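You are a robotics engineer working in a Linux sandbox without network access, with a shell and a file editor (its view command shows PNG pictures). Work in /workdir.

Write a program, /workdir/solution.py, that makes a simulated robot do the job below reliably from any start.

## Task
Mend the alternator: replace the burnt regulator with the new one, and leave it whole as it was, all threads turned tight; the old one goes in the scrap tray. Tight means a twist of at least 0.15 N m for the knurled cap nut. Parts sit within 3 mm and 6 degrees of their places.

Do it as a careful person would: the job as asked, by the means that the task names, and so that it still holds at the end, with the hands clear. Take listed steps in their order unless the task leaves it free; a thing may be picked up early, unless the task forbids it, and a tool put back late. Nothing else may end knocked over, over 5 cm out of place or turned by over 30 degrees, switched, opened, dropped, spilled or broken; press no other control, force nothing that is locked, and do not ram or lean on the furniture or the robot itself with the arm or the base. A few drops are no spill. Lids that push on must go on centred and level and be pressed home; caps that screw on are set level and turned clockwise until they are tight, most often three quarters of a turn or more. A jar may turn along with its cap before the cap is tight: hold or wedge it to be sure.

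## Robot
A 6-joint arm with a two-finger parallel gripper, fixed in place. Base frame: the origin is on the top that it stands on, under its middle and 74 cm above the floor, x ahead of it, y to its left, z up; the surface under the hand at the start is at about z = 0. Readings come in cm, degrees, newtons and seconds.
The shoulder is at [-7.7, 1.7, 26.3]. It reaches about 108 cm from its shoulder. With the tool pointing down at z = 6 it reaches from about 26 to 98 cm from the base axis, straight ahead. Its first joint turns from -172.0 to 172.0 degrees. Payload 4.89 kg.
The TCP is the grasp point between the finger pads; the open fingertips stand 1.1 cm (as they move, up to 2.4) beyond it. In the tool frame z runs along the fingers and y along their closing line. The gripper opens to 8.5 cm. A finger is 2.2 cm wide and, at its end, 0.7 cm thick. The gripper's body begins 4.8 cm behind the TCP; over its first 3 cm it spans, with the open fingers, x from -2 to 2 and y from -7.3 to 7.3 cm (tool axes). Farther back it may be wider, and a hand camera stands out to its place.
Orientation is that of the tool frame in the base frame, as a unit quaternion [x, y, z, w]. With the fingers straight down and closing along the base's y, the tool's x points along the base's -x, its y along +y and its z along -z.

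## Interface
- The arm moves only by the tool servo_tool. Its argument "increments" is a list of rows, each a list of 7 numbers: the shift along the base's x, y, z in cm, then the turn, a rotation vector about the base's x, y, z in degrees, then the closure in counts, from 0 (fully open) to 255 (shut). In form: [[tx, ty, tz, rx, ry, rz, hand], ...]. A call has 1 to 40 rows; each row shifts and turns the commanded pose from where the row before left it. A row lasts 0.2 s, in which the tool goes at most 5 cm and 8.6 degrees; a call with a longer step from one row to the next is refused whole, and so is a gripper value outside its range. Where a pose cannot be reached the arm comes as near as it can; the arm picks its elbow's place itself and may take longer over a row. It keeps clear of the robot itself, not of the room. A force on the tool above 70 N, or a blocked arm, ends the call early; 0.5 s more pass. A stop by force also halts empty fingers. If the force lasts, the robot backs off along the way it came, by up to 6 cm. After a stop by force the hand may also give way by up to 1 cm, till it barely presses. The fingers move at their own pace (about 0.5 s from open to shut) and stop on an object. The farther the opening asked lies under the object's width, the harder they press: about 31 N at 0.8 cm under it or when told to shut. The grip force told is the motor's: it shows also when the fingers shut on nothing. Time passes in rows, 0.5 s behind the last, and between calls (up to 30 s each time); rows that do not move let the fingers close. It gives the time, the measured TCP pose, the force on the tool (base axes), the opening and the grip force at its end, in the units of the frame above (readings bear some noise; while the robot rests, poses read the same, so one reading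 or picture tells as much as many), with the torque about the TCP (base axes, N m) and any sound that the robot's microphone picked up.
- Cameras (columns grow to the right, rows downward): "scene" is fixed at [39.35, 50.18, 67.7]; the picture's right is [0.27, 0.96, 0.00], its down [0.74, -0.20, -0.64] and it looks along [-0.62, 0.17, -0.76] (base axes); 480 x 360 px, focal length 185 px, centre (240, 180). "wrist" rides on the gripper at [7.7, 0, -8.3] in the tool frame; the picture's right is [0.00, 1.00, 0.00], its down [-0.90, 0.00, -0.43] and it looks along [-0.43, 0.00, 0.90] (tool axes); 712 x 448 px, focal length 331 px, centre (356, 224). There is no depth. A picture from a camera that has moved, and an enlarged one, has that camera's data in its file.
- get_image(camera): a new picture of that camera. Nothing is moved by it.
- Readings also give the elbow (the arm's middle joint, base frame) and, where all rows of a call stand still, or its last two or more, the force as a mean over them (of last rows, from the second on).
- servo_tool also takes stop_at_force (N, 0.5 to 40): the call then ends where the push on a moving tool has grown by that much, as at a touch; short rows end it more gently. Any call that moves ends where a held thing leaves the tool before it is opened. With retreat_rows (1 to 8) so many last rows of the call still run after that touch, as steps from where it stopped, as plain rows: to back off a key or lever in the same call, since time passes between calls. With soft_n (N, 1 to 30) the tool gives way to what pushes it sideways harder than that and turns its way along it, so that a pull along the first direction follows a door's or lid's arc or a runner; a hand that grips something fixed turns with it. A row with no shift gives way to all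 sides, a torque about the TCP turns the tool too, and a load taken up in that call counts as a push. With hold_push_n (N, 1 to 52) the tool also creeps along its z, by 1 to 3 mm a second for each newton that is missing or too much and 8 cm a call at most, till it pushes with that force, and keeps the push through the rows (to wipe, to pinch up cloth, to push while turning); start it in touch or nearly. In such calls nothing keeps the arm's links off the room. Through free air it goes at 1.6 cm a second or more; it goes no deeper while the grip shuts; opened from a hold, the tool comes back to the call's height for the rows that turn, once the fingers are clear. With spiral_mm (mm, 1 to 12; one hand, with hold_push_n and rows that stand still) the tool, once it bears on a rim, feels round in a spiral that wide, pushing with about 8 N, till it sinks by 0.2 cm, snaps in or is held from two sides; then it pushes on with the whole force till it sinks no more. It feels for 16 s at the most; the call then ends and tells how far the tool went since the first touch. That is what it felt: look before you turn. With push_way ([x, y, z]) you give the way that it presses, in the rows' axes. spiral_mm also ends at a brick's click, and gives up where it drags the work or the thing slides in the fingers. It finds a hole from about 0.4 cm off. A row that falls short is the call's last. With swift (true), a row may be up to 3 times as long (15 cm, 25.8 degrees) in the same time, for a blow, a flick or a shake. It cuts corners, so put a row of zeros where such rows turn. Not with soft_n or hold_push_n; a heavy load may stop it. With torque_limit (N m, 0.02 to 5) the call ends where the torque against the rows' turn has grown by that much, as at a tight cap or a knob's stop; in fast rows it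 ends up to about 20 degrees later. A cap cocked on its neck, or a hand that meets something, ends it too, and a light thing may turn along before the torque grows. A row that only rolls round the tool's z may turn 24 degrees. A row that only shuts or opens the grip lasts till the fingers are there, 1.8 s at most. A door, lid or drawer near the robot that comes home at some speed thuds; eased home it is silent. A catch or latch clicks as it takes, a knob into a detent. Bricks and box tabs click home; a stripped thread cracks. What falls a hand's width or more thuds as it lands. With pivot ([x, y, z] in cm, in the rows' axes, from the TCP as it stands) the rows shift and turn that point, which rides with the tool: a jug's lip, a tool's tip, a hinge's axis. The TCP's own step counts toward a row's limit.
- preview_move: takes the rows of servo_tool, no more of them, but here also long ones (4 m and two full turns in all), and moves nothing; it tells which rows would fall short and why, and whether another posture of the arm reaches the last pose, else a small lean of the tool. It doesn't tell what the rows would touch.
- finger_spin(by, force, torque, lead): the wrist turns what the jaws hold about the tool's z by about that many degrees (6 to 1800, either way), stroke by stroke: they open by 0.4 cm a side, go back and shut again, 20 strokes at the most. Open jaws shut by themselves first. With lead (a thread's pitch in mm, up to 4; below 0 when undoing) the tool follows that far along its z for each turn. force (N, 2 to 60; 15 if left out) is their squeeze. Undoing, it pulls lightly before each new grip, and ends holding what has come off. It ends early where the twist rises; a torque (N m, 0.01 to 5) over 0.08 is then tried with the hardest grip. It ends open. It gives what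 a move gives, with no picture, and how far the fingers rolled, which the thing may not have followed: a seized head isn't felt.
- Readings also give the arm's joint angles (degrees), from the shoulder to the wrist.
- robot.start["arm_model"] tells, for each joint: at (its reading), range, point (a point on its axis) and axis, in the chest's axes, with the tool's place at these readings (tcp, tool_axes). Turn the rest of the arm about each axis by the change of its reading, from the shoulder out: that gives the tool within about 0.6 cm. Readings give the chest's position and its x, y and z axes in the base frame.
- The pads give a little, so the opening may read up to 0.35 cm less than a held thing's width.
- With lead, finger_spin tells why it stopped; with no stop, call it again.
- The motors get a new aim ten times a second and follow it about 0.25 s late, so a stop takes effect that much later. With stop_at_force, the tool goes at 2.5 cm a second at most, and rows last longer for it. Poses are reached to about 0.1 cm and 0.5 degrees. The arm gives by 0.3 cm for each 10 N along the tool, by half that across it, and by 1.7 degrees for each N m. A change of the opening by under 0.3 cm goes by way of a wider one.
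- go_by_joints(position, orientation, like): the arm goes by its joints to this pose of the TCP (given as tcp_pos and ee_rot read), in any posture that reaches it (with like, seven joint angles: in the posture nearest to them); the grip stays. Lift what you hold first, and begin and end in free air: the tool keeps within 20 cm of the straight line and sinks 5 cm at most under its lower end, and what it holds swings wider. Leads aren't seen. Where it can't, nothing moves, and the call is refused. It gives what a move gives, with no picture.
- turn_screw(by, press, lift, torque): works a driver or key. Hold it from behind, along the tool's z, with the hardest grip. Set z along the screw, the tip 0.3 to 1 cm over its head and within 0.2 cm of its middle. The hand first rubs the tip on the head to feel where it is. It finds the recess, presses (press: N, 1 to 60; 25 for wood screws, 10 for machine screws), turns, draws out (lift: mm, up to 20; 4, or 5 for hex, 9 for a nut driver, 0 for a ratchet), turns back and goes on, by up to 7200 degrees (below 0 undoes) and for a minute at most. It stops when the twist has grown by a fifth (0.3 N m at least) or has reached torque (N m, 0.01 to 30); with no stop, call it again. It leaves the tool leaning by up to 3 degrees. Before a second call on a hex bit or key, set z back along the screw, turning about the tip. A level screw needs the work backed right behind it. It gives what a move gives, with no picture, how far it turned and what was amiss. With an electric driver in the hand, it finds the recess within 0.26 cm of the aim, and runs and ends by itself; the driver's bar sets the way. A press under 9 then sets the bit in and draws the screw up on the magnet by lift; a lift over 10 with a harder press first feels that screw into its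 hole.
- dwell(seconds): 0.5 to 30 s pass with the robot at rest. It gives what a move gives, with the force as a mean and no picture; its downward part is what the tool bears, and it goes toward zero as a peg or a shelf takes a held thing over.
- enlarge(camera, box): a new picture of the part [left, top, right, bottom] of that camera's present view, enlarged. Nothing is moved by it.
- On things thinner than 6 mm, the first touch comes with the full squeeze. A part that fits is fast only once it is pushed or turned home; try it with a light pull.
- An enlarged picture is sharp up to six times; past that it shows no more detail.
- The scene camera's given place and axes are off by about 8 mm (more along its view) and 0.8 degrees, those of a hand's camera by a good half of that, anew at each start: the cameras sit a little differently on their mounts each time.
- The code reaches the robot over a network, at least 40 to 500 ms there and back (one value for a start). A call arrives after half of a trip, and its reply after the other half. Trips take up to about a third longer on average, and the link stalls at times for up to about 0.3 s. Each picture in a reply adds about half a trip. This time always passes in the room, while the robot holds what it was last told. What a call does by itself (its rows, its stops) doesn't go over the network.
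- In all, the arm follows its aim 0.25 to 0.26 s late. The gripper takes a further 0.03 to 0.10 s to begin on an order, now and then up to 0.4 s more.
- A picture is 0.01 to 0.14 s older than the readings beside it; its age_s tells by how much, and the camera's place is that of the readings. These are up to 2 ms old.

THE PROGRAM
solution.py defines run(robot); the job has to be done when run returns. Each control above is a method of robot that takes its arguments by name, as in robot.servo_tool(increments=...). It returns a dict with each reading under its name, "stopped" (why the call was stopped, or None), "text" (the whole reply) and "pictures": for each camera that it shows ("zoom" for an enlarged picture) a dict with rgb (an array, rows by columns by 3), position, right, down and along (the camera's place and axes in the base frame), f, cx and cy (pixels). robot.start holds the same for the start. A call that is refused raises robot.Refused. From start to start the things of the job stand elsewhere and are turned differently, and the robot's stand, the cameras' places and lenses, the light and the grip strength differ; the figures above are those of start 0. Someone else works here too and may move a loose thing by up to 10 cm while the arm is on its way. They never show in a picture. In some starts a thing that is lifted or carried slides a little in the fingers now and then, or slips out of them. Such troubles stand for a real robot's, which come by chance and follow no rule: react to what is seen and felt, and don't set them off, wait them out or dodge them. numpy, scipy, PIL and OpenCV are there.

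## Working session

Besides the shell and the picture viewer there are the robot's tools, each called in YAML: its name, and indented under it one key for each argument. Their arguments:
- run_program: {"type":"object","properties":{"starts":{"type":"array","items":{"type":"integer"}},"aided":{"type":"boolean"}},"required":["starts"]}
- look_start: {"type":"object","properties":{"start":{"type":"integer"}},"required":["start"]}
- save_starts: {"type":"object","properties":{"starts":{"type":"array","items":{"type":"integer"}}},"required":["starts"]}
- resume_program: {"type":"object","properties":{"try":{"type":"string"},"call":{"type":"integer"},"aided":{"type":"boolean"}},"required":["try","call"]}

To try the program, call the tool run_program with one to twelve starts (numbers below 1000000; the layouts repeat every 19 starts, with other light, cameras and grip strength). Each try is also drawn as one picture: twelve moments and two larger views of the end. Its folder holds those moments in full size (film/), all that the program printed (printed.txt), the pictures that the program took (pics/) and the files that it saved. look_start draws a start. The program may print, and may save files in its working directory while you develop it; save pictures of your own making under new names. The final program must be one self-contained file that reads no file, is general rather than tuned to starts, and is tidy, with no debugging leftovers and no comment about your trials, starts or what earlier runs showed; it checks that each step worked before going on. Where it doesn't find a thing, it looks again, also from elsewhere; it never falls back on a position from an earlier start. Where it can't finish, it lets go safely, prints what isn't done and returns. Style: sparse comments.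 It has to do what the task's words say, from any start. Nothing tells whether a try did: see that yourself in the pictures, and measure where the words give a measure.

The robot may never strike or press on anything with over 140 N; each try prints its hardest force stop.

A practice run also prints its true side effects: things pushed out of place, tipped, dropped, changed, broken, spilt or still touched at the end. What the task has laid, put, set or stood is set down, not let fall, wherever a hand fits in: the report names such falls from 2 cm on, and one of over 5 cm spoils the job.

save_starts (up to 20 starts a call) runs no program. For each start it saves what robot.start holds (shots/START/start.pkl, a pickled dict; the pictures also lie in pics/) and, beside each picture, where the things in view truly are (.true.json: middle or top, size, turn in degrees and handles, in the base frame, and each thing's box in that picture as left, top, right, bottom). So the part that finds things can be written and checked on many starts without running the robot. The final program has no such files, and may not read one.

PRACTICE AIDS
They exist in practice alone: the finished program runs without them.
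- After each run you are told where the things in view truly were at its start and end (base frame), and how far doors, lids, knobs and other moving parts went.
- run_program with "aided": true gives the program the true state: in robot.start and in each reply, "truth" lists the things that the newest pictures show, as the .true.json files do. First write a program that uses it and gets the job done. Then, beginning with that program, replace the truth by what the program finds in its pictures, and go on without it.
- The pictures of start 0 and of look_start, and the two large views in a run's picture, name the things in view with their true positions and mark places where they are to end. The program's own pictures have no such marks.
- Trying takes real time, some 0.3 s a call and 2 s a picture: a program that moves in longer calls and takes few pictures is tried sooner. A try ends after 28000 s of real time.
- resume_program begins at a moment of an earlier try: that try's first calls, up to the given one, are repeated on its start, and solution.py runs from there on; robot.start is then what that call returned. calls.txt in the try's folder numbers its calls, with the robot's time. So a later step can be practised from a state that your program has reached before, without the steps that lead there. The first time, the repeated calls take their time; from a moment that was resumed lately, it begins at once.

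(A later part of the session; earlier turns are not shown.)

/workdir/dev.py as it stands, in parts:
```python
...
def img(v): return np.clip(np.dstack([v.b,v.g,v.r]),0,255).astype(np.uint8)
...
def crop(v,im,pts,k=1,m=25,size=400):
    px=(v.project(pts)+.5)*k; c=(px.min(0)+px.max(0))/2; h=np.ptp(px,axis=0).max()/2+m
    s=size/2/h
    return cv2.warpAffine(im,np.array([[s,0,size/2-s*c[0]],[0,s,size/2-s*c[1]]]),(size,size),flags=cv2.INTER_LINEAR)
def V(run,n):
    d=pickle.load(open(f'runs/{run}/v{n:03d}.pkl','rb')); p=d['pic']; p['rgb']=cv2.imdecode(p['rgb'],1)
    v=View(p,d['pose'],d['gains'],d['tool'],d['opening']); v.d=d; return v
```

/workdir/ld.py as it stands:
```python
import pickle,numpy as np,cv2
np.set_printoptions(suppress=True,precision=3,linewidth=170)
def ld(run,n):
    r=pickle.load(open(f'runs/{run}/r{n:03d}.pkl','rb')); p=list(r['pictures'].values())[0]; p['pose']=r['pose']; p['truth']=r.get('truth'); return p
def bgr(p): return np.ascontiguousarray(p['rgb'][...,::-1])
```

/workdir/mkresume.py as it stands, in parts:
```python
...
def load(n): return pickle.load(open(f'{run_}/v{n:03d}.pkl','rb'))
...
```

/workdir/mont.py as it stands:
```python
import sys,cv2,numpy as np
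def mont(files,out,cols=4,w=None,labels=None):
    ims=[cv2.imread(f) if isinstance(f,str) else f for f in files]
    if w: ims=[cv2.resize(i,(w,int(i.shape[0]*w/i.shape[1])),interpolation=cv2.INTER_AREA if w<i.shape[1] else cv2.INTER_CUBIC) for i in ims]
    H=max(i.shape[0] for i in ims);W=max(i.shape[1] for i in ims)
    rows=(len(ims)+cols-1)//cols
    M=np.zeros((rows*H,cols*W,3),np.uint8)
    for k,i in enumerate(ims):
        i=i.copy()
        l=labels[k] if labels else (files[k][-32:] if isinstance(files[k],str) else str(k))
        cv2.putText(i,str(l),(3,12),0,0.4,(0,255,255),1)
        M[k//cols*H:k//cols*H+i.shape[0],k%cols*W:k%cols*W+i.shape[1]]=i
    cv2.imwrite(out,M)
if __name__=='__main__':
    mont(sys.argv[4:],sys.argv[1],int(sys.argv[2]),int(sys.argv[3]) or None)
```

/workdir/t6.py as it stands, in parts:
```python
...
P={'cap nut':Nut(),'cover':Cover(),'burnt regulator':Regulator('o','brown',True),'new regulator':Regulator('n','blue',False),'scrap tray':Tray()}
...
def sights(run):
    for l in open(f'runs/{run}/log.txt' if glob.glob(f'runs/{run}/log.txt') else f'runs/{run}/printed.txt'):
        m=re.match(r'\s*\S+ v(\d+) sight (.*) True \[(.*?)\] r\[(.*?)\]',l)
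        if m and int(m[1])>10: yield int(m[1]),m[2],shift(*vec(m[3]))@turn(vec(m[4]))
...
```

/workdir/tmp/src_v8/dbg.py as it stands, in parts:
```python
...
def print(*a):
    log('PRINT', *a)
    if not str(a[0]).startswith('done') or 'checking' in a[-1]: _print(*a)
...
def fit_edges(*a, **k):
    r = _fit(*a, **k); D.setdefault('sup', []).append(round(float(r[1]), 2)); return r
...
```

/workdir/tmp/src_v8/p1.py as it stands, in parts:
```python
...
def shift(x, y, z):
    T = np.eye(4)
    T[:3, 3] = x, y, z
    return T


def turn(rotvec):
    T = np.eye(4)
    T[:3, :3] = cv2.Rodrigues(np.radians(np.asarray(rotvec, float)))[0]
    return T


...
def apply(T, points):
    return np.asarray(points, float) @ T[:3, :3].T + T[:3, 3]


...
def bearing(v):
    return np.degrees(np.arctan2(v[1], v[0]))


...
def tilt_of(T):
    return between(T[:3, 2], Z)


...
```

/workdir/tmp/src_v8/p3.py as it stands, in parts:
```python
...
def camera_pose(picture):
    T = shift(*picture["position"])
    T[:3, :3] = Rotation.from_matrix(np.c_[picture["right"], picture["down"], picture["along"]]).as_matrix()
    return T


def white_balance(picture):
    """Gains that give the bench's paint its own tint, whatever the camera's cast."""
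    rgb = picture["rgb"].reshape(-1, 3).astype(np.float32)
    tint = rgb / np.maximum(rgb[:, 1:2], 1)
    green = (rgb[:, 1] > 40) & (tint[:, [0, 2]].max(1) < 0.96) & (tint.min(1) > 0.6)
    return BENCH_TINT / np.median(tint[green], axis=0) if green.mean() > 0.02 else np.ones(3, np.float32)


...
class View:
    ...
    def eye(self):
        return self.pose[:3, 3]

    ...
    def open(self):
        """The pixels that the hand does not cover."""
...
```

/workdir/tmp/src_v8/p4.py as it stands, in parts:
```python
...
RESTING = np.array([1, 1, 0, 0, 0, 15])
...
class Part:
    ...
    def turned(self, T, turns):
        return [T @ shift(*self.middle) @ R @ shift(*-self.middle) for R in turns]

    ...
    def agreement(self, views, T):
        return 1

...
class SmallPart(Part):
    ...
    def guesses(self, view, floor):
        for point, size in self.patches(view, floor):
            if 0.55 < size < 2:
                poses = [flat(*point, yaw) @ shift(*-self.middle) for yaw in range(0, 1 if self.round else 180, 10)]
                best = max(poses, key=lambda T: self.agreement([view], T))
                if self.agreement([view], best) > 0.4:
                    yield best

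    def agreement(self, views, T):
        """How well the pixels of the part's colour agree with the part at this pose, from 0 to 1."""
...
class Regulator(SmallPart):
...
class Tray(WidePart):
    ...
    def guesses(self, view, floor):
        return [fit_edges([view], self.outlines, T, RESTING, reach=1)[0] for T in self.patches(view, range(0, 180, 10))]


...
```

View /workdir/tmp/verify_036.png

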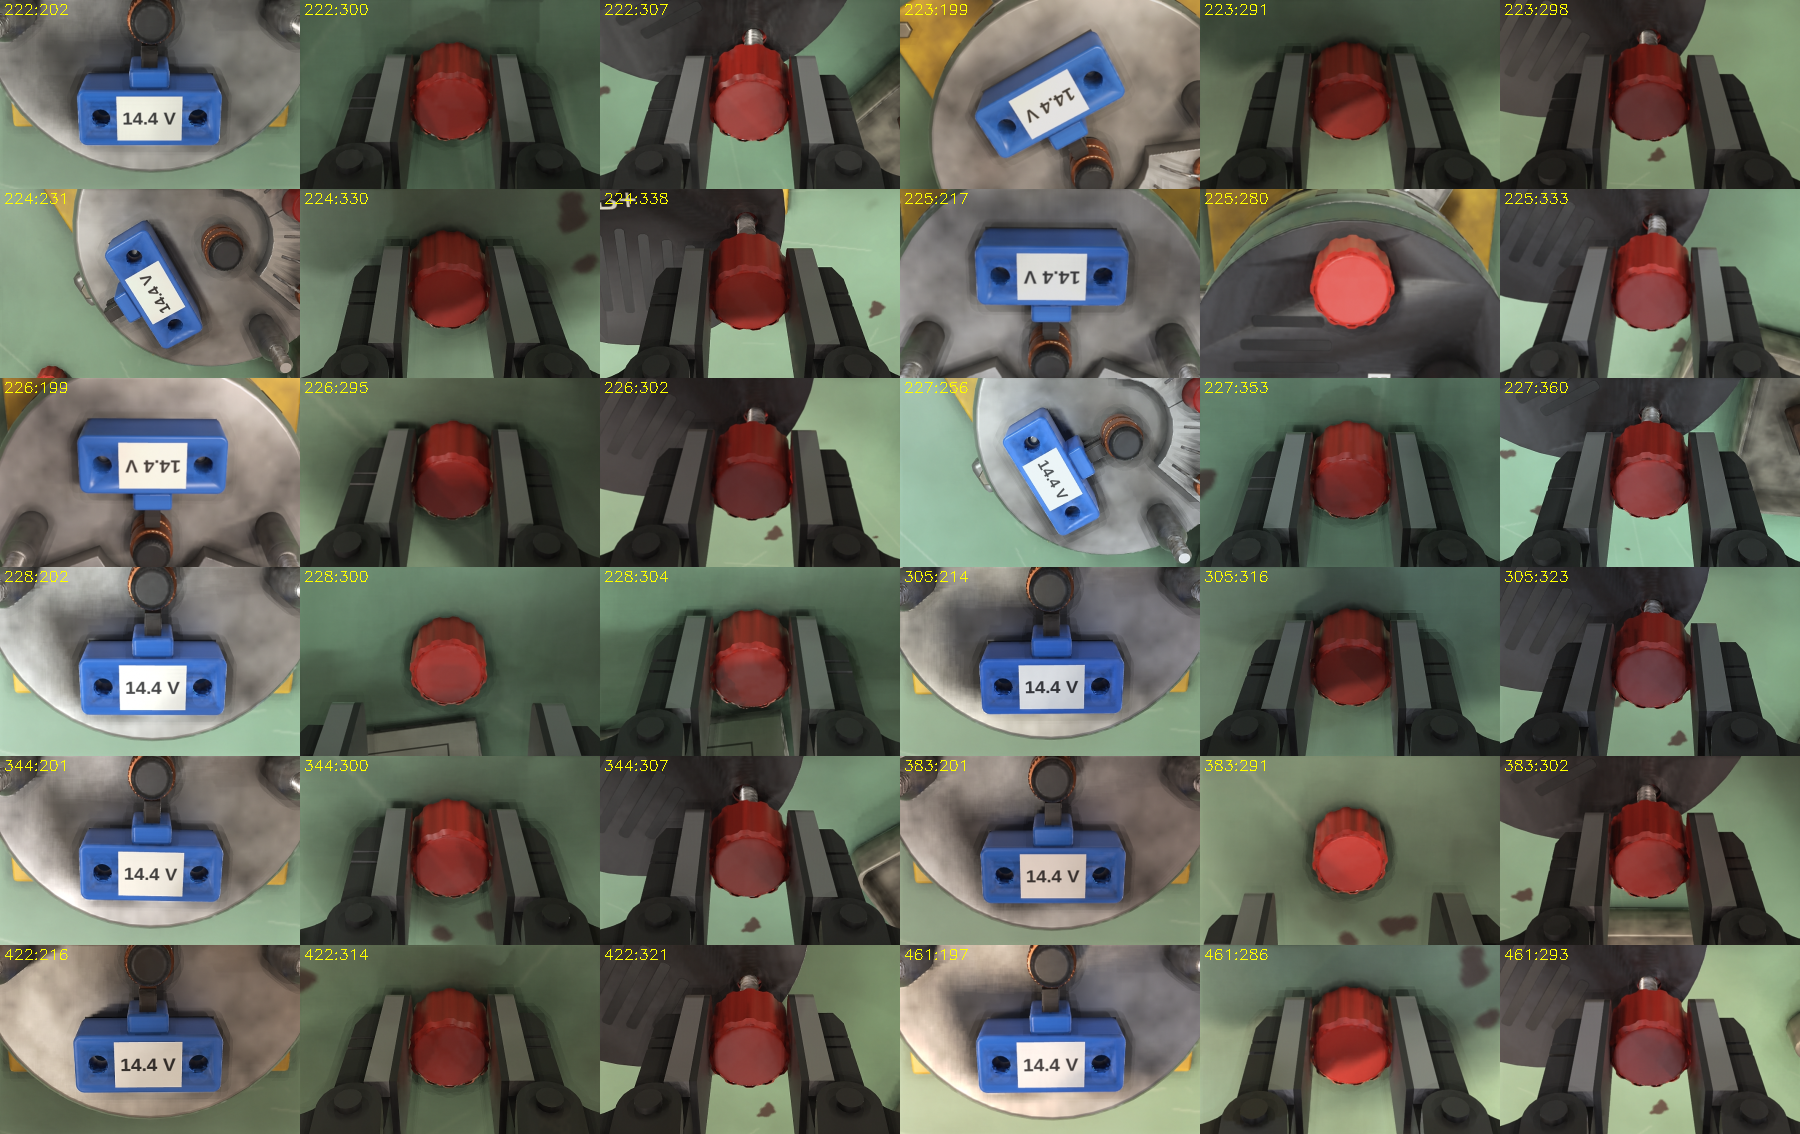

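```bash
cd /workdir && python3 - <<'E'
import glob,cv2,os,numpy as np
ps=[p for p in sorted(glob.glob('runs/036_start224/pics/*.png')) if 170<=int(os.path.basename(p)[:3])<=275]
print(len(ps))
T=[]
for p in ps:
    im=cv2.resize(cv2.imread(p),(356,224),interpolation=cv2.INTER_AREA); cv2.putText(im,os.path.basename(p),(3,14),0,0.5,(0,255,255),1); T.append(im)
while len(T)%5: T.append(T[0]*0)
cv2.imwrite('tmp/m224.png',np.vstack([np.hstack(T[i:i+5]) for i in range(0,len(T),5)]))
E
sed -n 160,260p runs/036_start224/calls.txt | tr '\n' ';'; cat dev.py; cat runs/036_start224/pics/231_zoom.json
```

```text
18
160 557.4 s servo_tool;161 557.6 s enlarge;162 557.9 s preview_move;163 558.8 s servo_tool;164 561.9 s servo_tool;165 563.5 s servo_tool;166 563.7 s enlarge;167 565.3 s servo_tool;168 567.6 s servo_tool;169 569.4 s servo_tool;170 569.6 s enlarge;171 572.0 s servo_tool;172 572.2 s preview_move;173 573.0 s servo_tool;174 575.1 s servo_tool;175 575.3 s enlarge;176 576.4 s servo_tool;177 578.6 s servo_tool;178 580.9 s servo_tool;179 582.0 s servo_tool;180 583.7 s servo_tool;181 583.9 s preview_move;182 585.6 s servo_tool;183 587.4 s servo_tool;184 587.6 s enlarge;185 587.9 s preview_move;186 588.8 s servo_tool;187 590.3 s servo_tool;188 592.0 s servo_tool;189 592.1 s enlarge;190 593.8 s servo_tool;191 594.7 s servo_tool;192 596.9 s servo_tool;193 598.5 s servo_tool;194 598.6 s enlarge;195 601.1 s servo_tool;196 601.4 s preview_move;197 604.3 s servo_tool;198 607.9 s servo_tool;199 608.8 s servo_tool;200 609.9 s servo_tool;201 610.1 s enlarge;202 611.1 s servo_tool;203 616.5 s servo_tool;204 617.5 s servo_tool;205 619.2 s servo_tool;206 619.5 s preview_move;207 621.1 s servo_tool;208 624.0 s servo_tool;209 624.2 s enlarge;210 624.6 s preview_move;211 627.0 s servo_tool;212 628.7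 s servo_tool;213 628.9 s enlarge;214 629.2 s preview_move;215 630.3 s servo_tool;216 632.4 s servo_tool;217 634.1 s servo_tool;218 634.2 s enlarge;219 635.8 s servo_tool;220 636.7 s servo_tool;221 639.0 s servo_tool;222 640.0 s servo_tool;223 640.2 s enlarge;224 643.4 s servo_tool;225 643.5 s preview_move;226 646.4 s servo_tool;227 650.3 s servo_tool;228 651.8 s servo_tool;229 652.6 s servo_tool;230 652.8 s enlarge;231 654.0 s servo_tool;232 654.9 s servo_tool;233 655.8 s servo_tool;234 663.7 s servo_tool;235 664.9 s servo_tool;236 666.5 s servo_tool;237 666.7 s preview_move;238 668.6 s servo_tool;239 670.0 s servo_tool;240 670.2 s enlarge;241 670.6 s preview_move;242 673.0 s servo_tool;243 675.7 s servo_tool;244 675.9 s enlarge;245 676.2 s preview_move;246 677.6 s servo_tool;247 679.3 s servo_tool;248 680.2 s servo_tool;249 680.3 s enlarge;250 681.9 s servo_tool;251 682.8 s servo_tool;252 683.7 s servo_tool;253 686.1 s servo_tool;254 687.2 s servo_tool;255 687.4 s enlarge;256 689.7 s servo_tool;257 690.0 s preview_move;258 693.0 s servo_tool;259 696.3 s servo_tool;260 697.8 s servo_tool;import glob,pickle,types,time
from ld import *
from mont import mont
for _f in sorted(glob.glob('/workdir/src/p?.py')): exec(compile(open(_f).read(),_f,'exec'))
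def tool_of(p):
    T=shift(*p['pose']['tcp_pos']); T[:3,:3]=Rotation.from_quat(p['pose']['ee_rot']).as_matrix(); return T
def eyes_of(s):
    rb=types.SimpleNamespace(start=pickle.load(open(f'shots/{s}/start.pkl','rb')))
    return Eyes(rb,Arm(rb))
def view_of(e,p):
    T=tool_of(p); v=View(p,T@e.mount,e.gains['wrist'],T,p['pose']['gripper_width']); v.p=p; return v
NUTO=[Outline(np.r_[ring(1.06,0),ring(1.06,1.47),ring(0.95,1.6)],'red')]
def truth(p,name):
    return [t for t in p['truth'] if t['name']==name]
def calibrated(s):
    e=eyes_of(s); P=[ld(f'010_start{s}',n) for n in range(1,16)]
    e.gains['wrist']=white_balance(P[0])
    t=truth(P[0],'alternator cover')[0]
    V=[view_of(e,p) for p in P]
    site=e.calibrate(V[:10],flat(*t['centre'][:2],0,t['yaw']),NUTO,[shift(u,0,14.1) for u in (-4.2,4.2)])
    return e,site,[view_of(e,p) for p in P]
def img(v): return np.clip(np.dstack([v.b,v.g,v.r]),0,255).astype(np.uint8)
def rect(v,T,half,res,gain=1):
    a=np.arange(-half,half+1e-6,res); xx,yy=np.meshgrid(a,-a)
    px=v.project(apply(T,np.dstack([xx,yy,0*xx]))).astype(np.float32)
    o=np.clip(cv2.remap(img(v),px[...,0],px[...,1],cv2.INTER_CUBIC)*float(gain),0,255).astype(np.uint8)
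    return o
def grid(o,half,res,step=0.5):
    for a in np.arange(-int(half/step),int(half/step)+1)*step:
        for b in np.arange(-int(half/step),int(half/step)+1)*step:
            cv2.circle(o,(int(round((a+half)/res)),int(round((b+half)/res))),2 if a%1==0 and b%1==0 else 1,(0,255,255) if a or b else (0,0,255),-1)
    return o
def draw(v,outlines,T,im=None,col=(0,255,255),k=1):
    im=cv2.resize(img(v),None,fx=k,fy=k,interpolation=cv2.INTER_CUBIC) if im is None else im
    for o in outlines:
        if o.shows(v,T):
            h=cv2.convexHull(np.round(((v.project(apply(T,o.points))+.5)*k-.5)*16).astype(np.int32)); cv2.polylines(im,[h],True,col,1,cv2.LINE_AA,4)
    return im
def crop(v,im,pts,k=1,m=25,size=400):
    px=(v.project(pts)+.5)*k; c=(px.min(0)+px.max(0))/2; h=np.ptp(px,axis=0).max()/2+m
    s=size/2/h
    return cv2.warpAffine(im,np.array([[s,0,size/2-s*c[0]],[0,s,size/2-s*c[1]]]),(size,size),flags=cv2.INTER_LINEAR)
def V(run,n):
    d=pickle.load(open(f'runs/{run}/v{n:03d}.pkl','rb')); p=d['pic']; p['rgb']=cv2.imdecode(p['rgb'],1)
    v=View(p,d['pose'],d['gains'],d['tool'],d['opening']); v.d=d; return v
{"position": [11.55, 43.01, 29.2], "right": [-0.8662, 0.4997, 0.0031], "down": [0.453, 0.7827, 0.4269], "along": [0.2109, 0.3711, -0.9043], "f": 1048.8, "cx": 373.4, "cy": 390.1, "age_s": 0.022}
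```

View /workdir/tmp/m224.png

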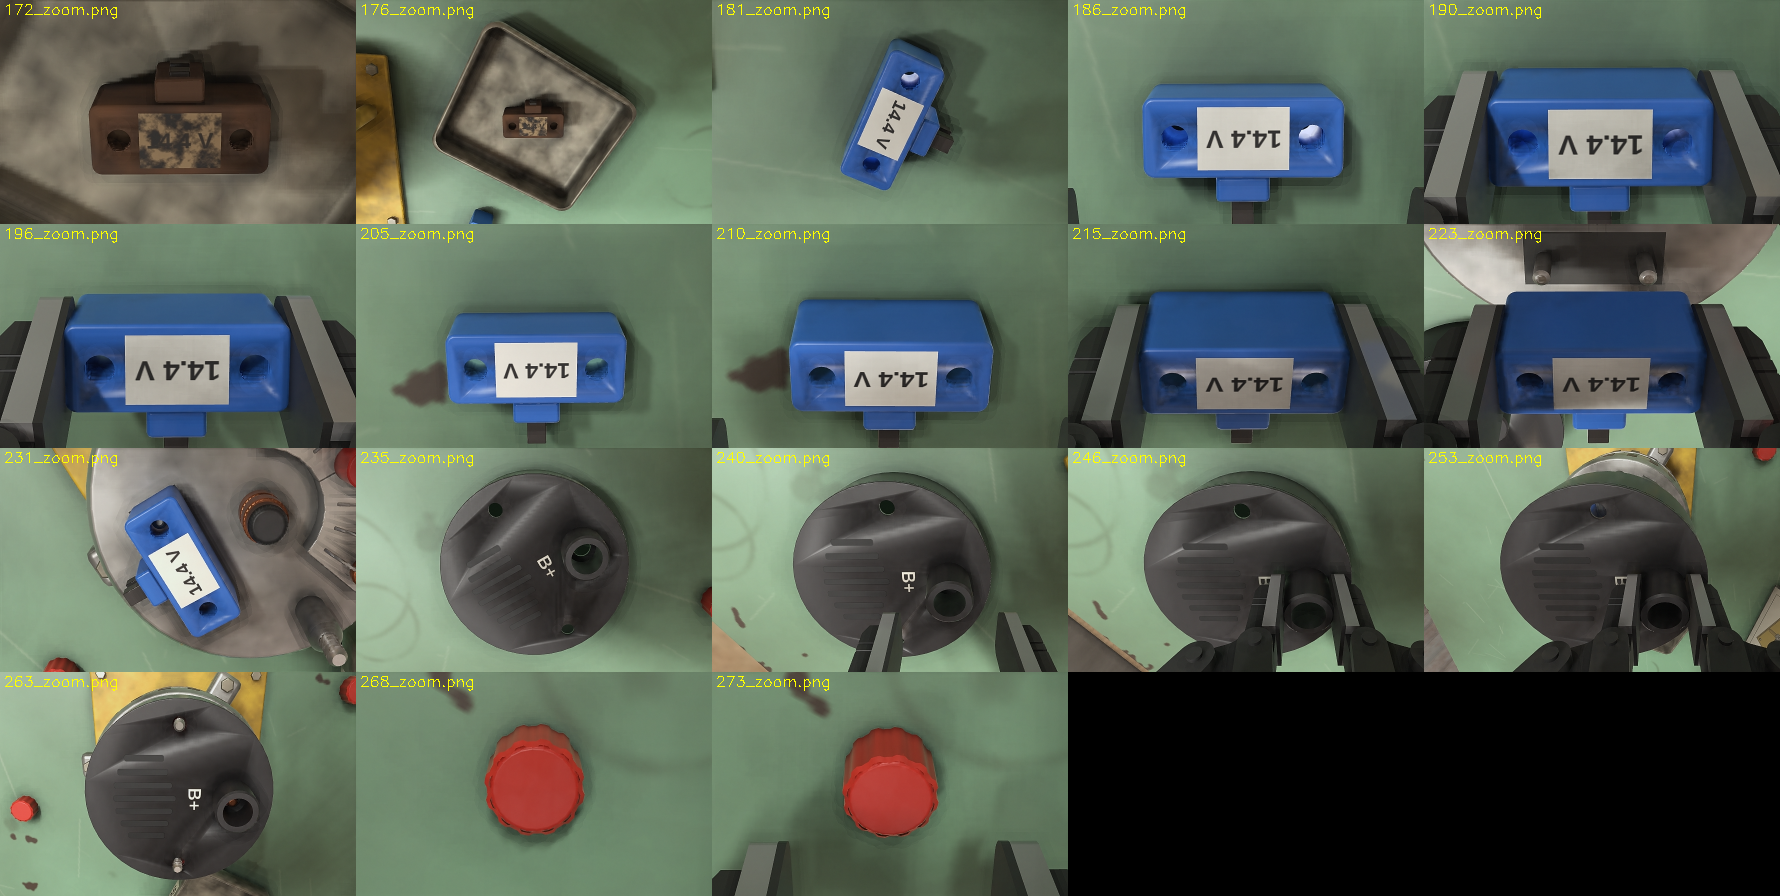

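```bash
cd /workdir && cat > verify.py <<'E'
import sys,glob,json,os,cv2,numpy as np
def blue(im):
    b,g,r=[im[...,k].astype(float) for k in range(3)]
    return ((b>1.4*r)&(b>1.15*g)&(b-r>15)).mean()
def red(im):
    b,g,r=[im[...,k].astype(float) for k in range(3)]
    return ((r>1.6*np.maximum(g,b))&(r-g>30)&(abs(g-b)<0.3*(r-g))).mean()
tiles=[]; full=len(sys.argv)==2
for run in sys.argv[1:]:
  for d in sorted(glob.glob(f'runs/{run}_*')):
    pics={int(os.path.basename(p)[:3]):p for p in sorted(glob.glob(d+'/pics/*_zoom.png'))}
    ims={n:cv2.imread(p) for n,p in pics.items()}
    bl=[n for n in pics if blue(ims[n])>0.03]
    if not bl: print('none',d); continue
    ns=[bl[-1]]
    if full:
        z={n:json.load(open(p[:-3]+'json'))['position'][2] for n,p in pics.items()}
        later=[n for n in pics if n>bl[-1] and red(ims[n])>0.04]
        first=[a for a,b in zip(later,later[1:]) if z[a]>24 and z[b]<22]
        ns+=[(first or bl)[-1],(later or bl)[-1]]
    row=[]
    for n in ns:
        im=cv2.resize(ims[n],(300,189),interpolation=cv2.INTER_AREA)
        cv2.putText(im,f'{run}/{d.split("start")[1]}:{n}',(3,14),0,0.5,(0,255,255),1); row.append(im)
    tiles.append(np.hstack(row))
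k=2 if full else 6
while len(tiles)%k: tiles.append(tiles[0]*0)
cv2.imwrite(f'tmp/verify_{"_".join(sys.argv[1:])}.png',np.vstack([np.hstack(tiles[i:i+k]) for i in range(0,len(tiles),k)]))
E
python3 verify.py 023 032 035; cat t6.py; cat t25.py | head -40
```

```text
none runs/032_start42
none runs/032_start57
from dev import *
import re,collections
P={'cap nut':Nut(),'cover':Cover(),'burnt regulator':Regulator('o','brown',True),'new regulator':Regulator('n','blue',False),'scrap tray':Tray()}
def vec(s): return np.array([float(x) for x in s.split()])
def sights(run):
    for l in open(f'runs/{run}/log.txt' if glob.glob(f'runs/{run}/log.txt') else f'runs/{run}/printed.txt'):
        m=re.match(r'\s*\S+ v(\d+) sight (.*) True \[(.*?)\] r\[(.*?)\]',l)
        if m and int(m[1])>10: yield int(m[1]),m[2],shift(*vec(m[3]))@turn(vec(m[4]))
if __name__=='__main__':
    import sys
    R=collections.defaultdict(list)
    for run in [r[5:] for pat in sys.argv[1:] for r in sorted(glob.glob('runs/'+pat))]:
        for n,name,T in sights(run):
            v=V(run,n); p=P[name]; T,s=fit_edges([v],p.outlines,v.d['site']@T,RESTING)
            R[name].append((round(float(s),2),round(float(p.agreement([v],T)),2),run,n))
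    for k,r in R.items():
        a=np.array([x[:2] for x in r]); print(k,len(r),np.percentile(a,[0,5,50],axis=0).T.ravel(),sorted(r)[:2],sorted(r,key=lambda x:x[1])[:3])
        if k=='cover': print(sorted(x[1] for x in r)[:40])
from dev import *
np.set_printoptions(precision=1,suppress=True,linewidth=200)
def job_of(run,n=None):
    fs=sorted(glob.glob(f'runs/{run}/v*.pkl')); d=pickle.load(open(fs[-1 if n is None else n-1],'rb'))
    rb=types.SimpleNamespace(start=pickle.load(open('shots/0/start.pkl','rb')),preview_move=lambda **k:{},Refused=KeyError)
    j=Job(rb); j.site=d['site']; mount=inv(d['tool'])@d['pose']; vs=[V(run,k) for k in range(3,7)]
    for v in vs: v.pose=v.tool@mount
    j.bench=Bench(j.site,vs,j.parts); j.arm.aim=d['tool']
    e=V(run,11).d['poses']
    for p,T in zip(j.parts,d['poses']): p.pose=T
    for k in (3,5): j.bench.clear(e[k] if e[k] is not None else j.parts[k].pose,j.parts[k].radius+2)
    return j
if __name__=='__main__':
  for run,k in (('031_start1002',5),('031_start1003',4),('031_start1011',5),('031_start1014',4),('031_start1018',0),('031_start1015',2)):
    j=job_of(run); p=j.parts[k]; print(run,p.name,apply(inv(j.site),p.centre),'up',p.pose[2,:3],'x',(inv(j.site)@p.pose)[:3,0])
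    R=[]
    for g in p.pinches:
        T=p.pose@g.tool
        if not stays_above(T,g.width): continue
        rooms=[]
        for spare in (1.6,0.8):
            b=np.concatenate([j.arm.balls(P,g.width+spare) for P in (T,backed(T,HOVER))]); known=j.bench.known(p)
            high,low=b[b[:,2]+b[:,3]>BODY_BOTTOM],known[known[:,2]<BODY_TOP-1]
            rooms.append(min(room_round(high,known,2).min(),room_round(b,low,2).min()))
        R.append((*rooms,g.flaw,g.width,180-tilt_of(T),j.arm.in_range(T),j.bench.lift(j.arm.joints(T),p,1)))
    R=np.array(R); print(R[np.argsort(-R[:,1])[:4]])
```

View /workdir/tmp/verify_023_032_035.png

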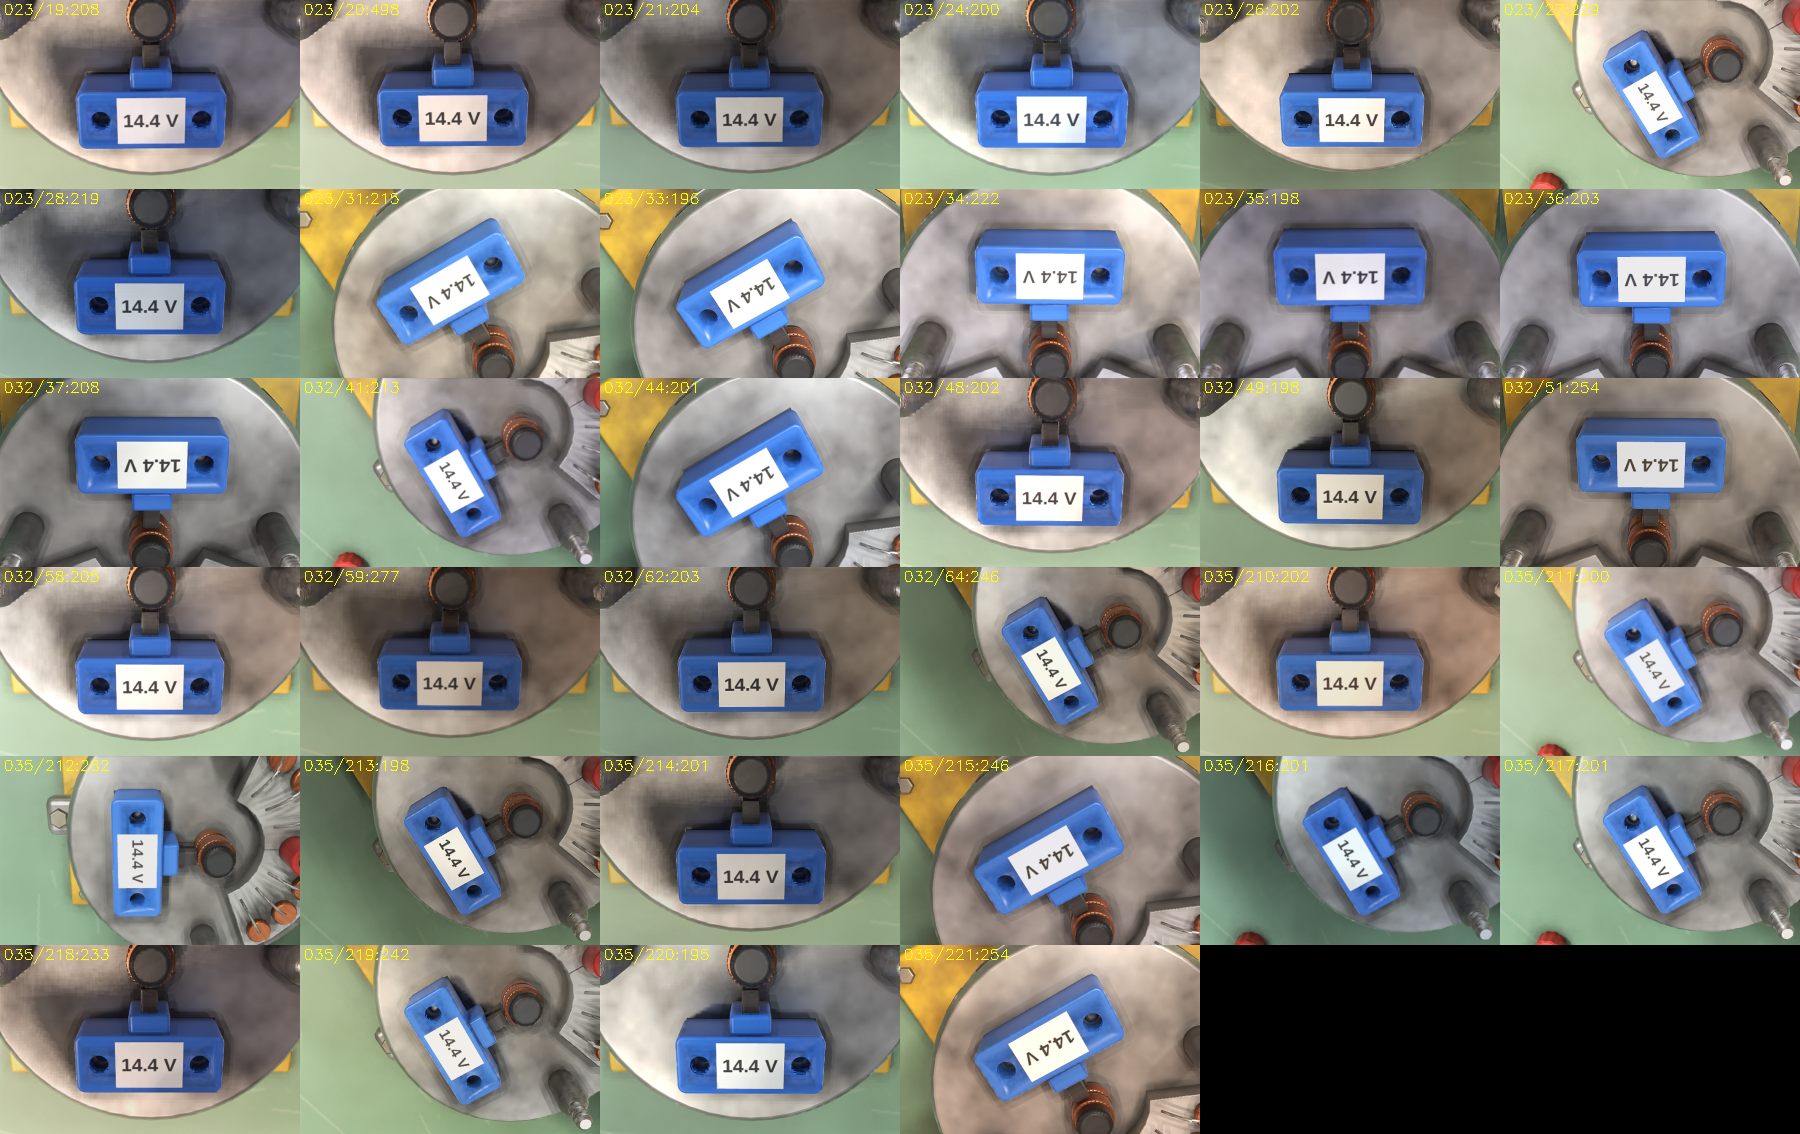

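```bash
cd /workdir && cat > t26.py <<'E'
from t6 import *
import sys
np.set_printoptions(precision=2,suppress=True,linewidth=200)
p=P['new regulator']; R=[];names=[]
for run in [r[5:] for pat in sys.argv[1:] for r in sorted(glob.glob('runs/'+pat))]:
    for n,name,T in sights(run):
        if name!='new regulator' or tilt_of(T)>5: continue
        v=V(run,n); row=[]
        for U in p.turned(v.d['site']@T,[np.eye(4),turn(180*Z),turn(180*Y)]):
            U,s=fit_edges([v],p.outlines,U,RESTING); row+=[s,p.agreement([v],U)]
        R.append(row); names.append((run,n))
R=np.array(R); print(len(R)); print(np.percentile(R,[0,5,50,95,100],axis=0))
for k in (2,4):
    d=R[:,0]+R[:,1]-R[:,k]-R[:,k+1]; print('margin',np.sort(d)[:6],[names[i] for i in np.argsort(d)[:3]],'wrong passes',((R[:,k]>.68)&(R[:,k+1]>.82)).mean())
E
python3 t26.py '035_*' '031_*'
```

```text
83
[[0.75 0.82 0.46 0.73 0.7  0.58]
 [0.93 0.87 0.81 0.8  0.93 0.59]
 [0.96 0.96 0.84 0.87 0.95 0.7 ]
 [0.99 0.98 0.88 0.92 1.   0.75]
 [1.   0.99 0.89 0.92 1.   0.96]]
margin [0.07 0.14 0.14 0.15 0.15 0.15] [('031_start1015', 14), ('031_start1009', 147), ('035_start214', 37)] wrong passes 0.8072289156626506
margin [-0.39  0.19  0.2   0.2   0.2   0.21] [('031_start1009', 129), ('031_start1002', 113), ('035_start218', 38)] wrong passes 0.012048192771084338
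```

```bash
cd /workdir && cat > t27.py <<'E'
from dev import *
import json
np.set_printoptions(precision=2,suppress=True,linewidth=200)
def pv(f,g=None):
    p=json.load(open(f[:-3]+'json')); p['rgb']=cv2.imread(f)[...,::-1].copy()
    g=white_balance(p) if g is None else g
    return View(p,camera_pose(p),g),g
p=Regulator('n','blue',False)
fs=sorted(glob.glob('runs/036_start224/pics/0*_wrist.png'))[2:7]+[f'runs/036_start224/pics/{n}_zoom.png' for n in (181,186)]
g=pv(fs[0])[1]; ims=[]
for f in fs:
    v,_=pv(f,g)
    for G in p.guesses(v,lambda *a:0):
        out=[]
        for U in p.turned(G,p.twins):
            U,s=fit_edges([v],p.outlines,U,RESTING,shift(*apply(U,p.middle))); out.append('yaw %.0f sup %.2f agr %.2f'%(bearing(U[:,0]),s,p.agreement([v],U)))
        print(f[-14:],U[:2,3],out); ims.append(crop(v,img(v),apply(U,p.hull),m=10,size=300))
cv2.imwrite('tmp/m.png',np.hstack(ims))
E
python3 t27.py
```

```text
/010_wrist.png [18.59 61.14] ['yaw 160 sup 0.78 agr 0.86', 'yaw -20 sup 0.88 agr 0.93']
/013_wrist.png [19.25 60.54] ['yaw 160 sup 0.74 agr 0.85', 'yaw -20 sup 0.87 agr 0.94']
/015_wrist.png [18.58 60.73] ['yaw 160 sup 0.76 agr 0.86', 'yaw -20 sup 0.87 agr 0.94']
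/018_wrist.png [18.85 61.4 ] ['yaw 160 sup 0.72 agr 0.85', 'yaw -20 sup 0.83 agr 0.92']
/020_wrist.png [19.56 61.2 ] ['yaw 160 sup 0.65 agr 0.83', 'yaw -20 sup 0.75 agr 0.93']
s/181_zoom.png [19.14 61.25] ['yaw 160 sup 0.72 agr 0.81', 'yaw -20 sup 0.77 agr 0.93']
s/186_zoom.png [18.69 61.17] ['yaw 160 sup 0.79 agr 0.84', 'yaw -20 sup 0.84 agr 0.93']
```

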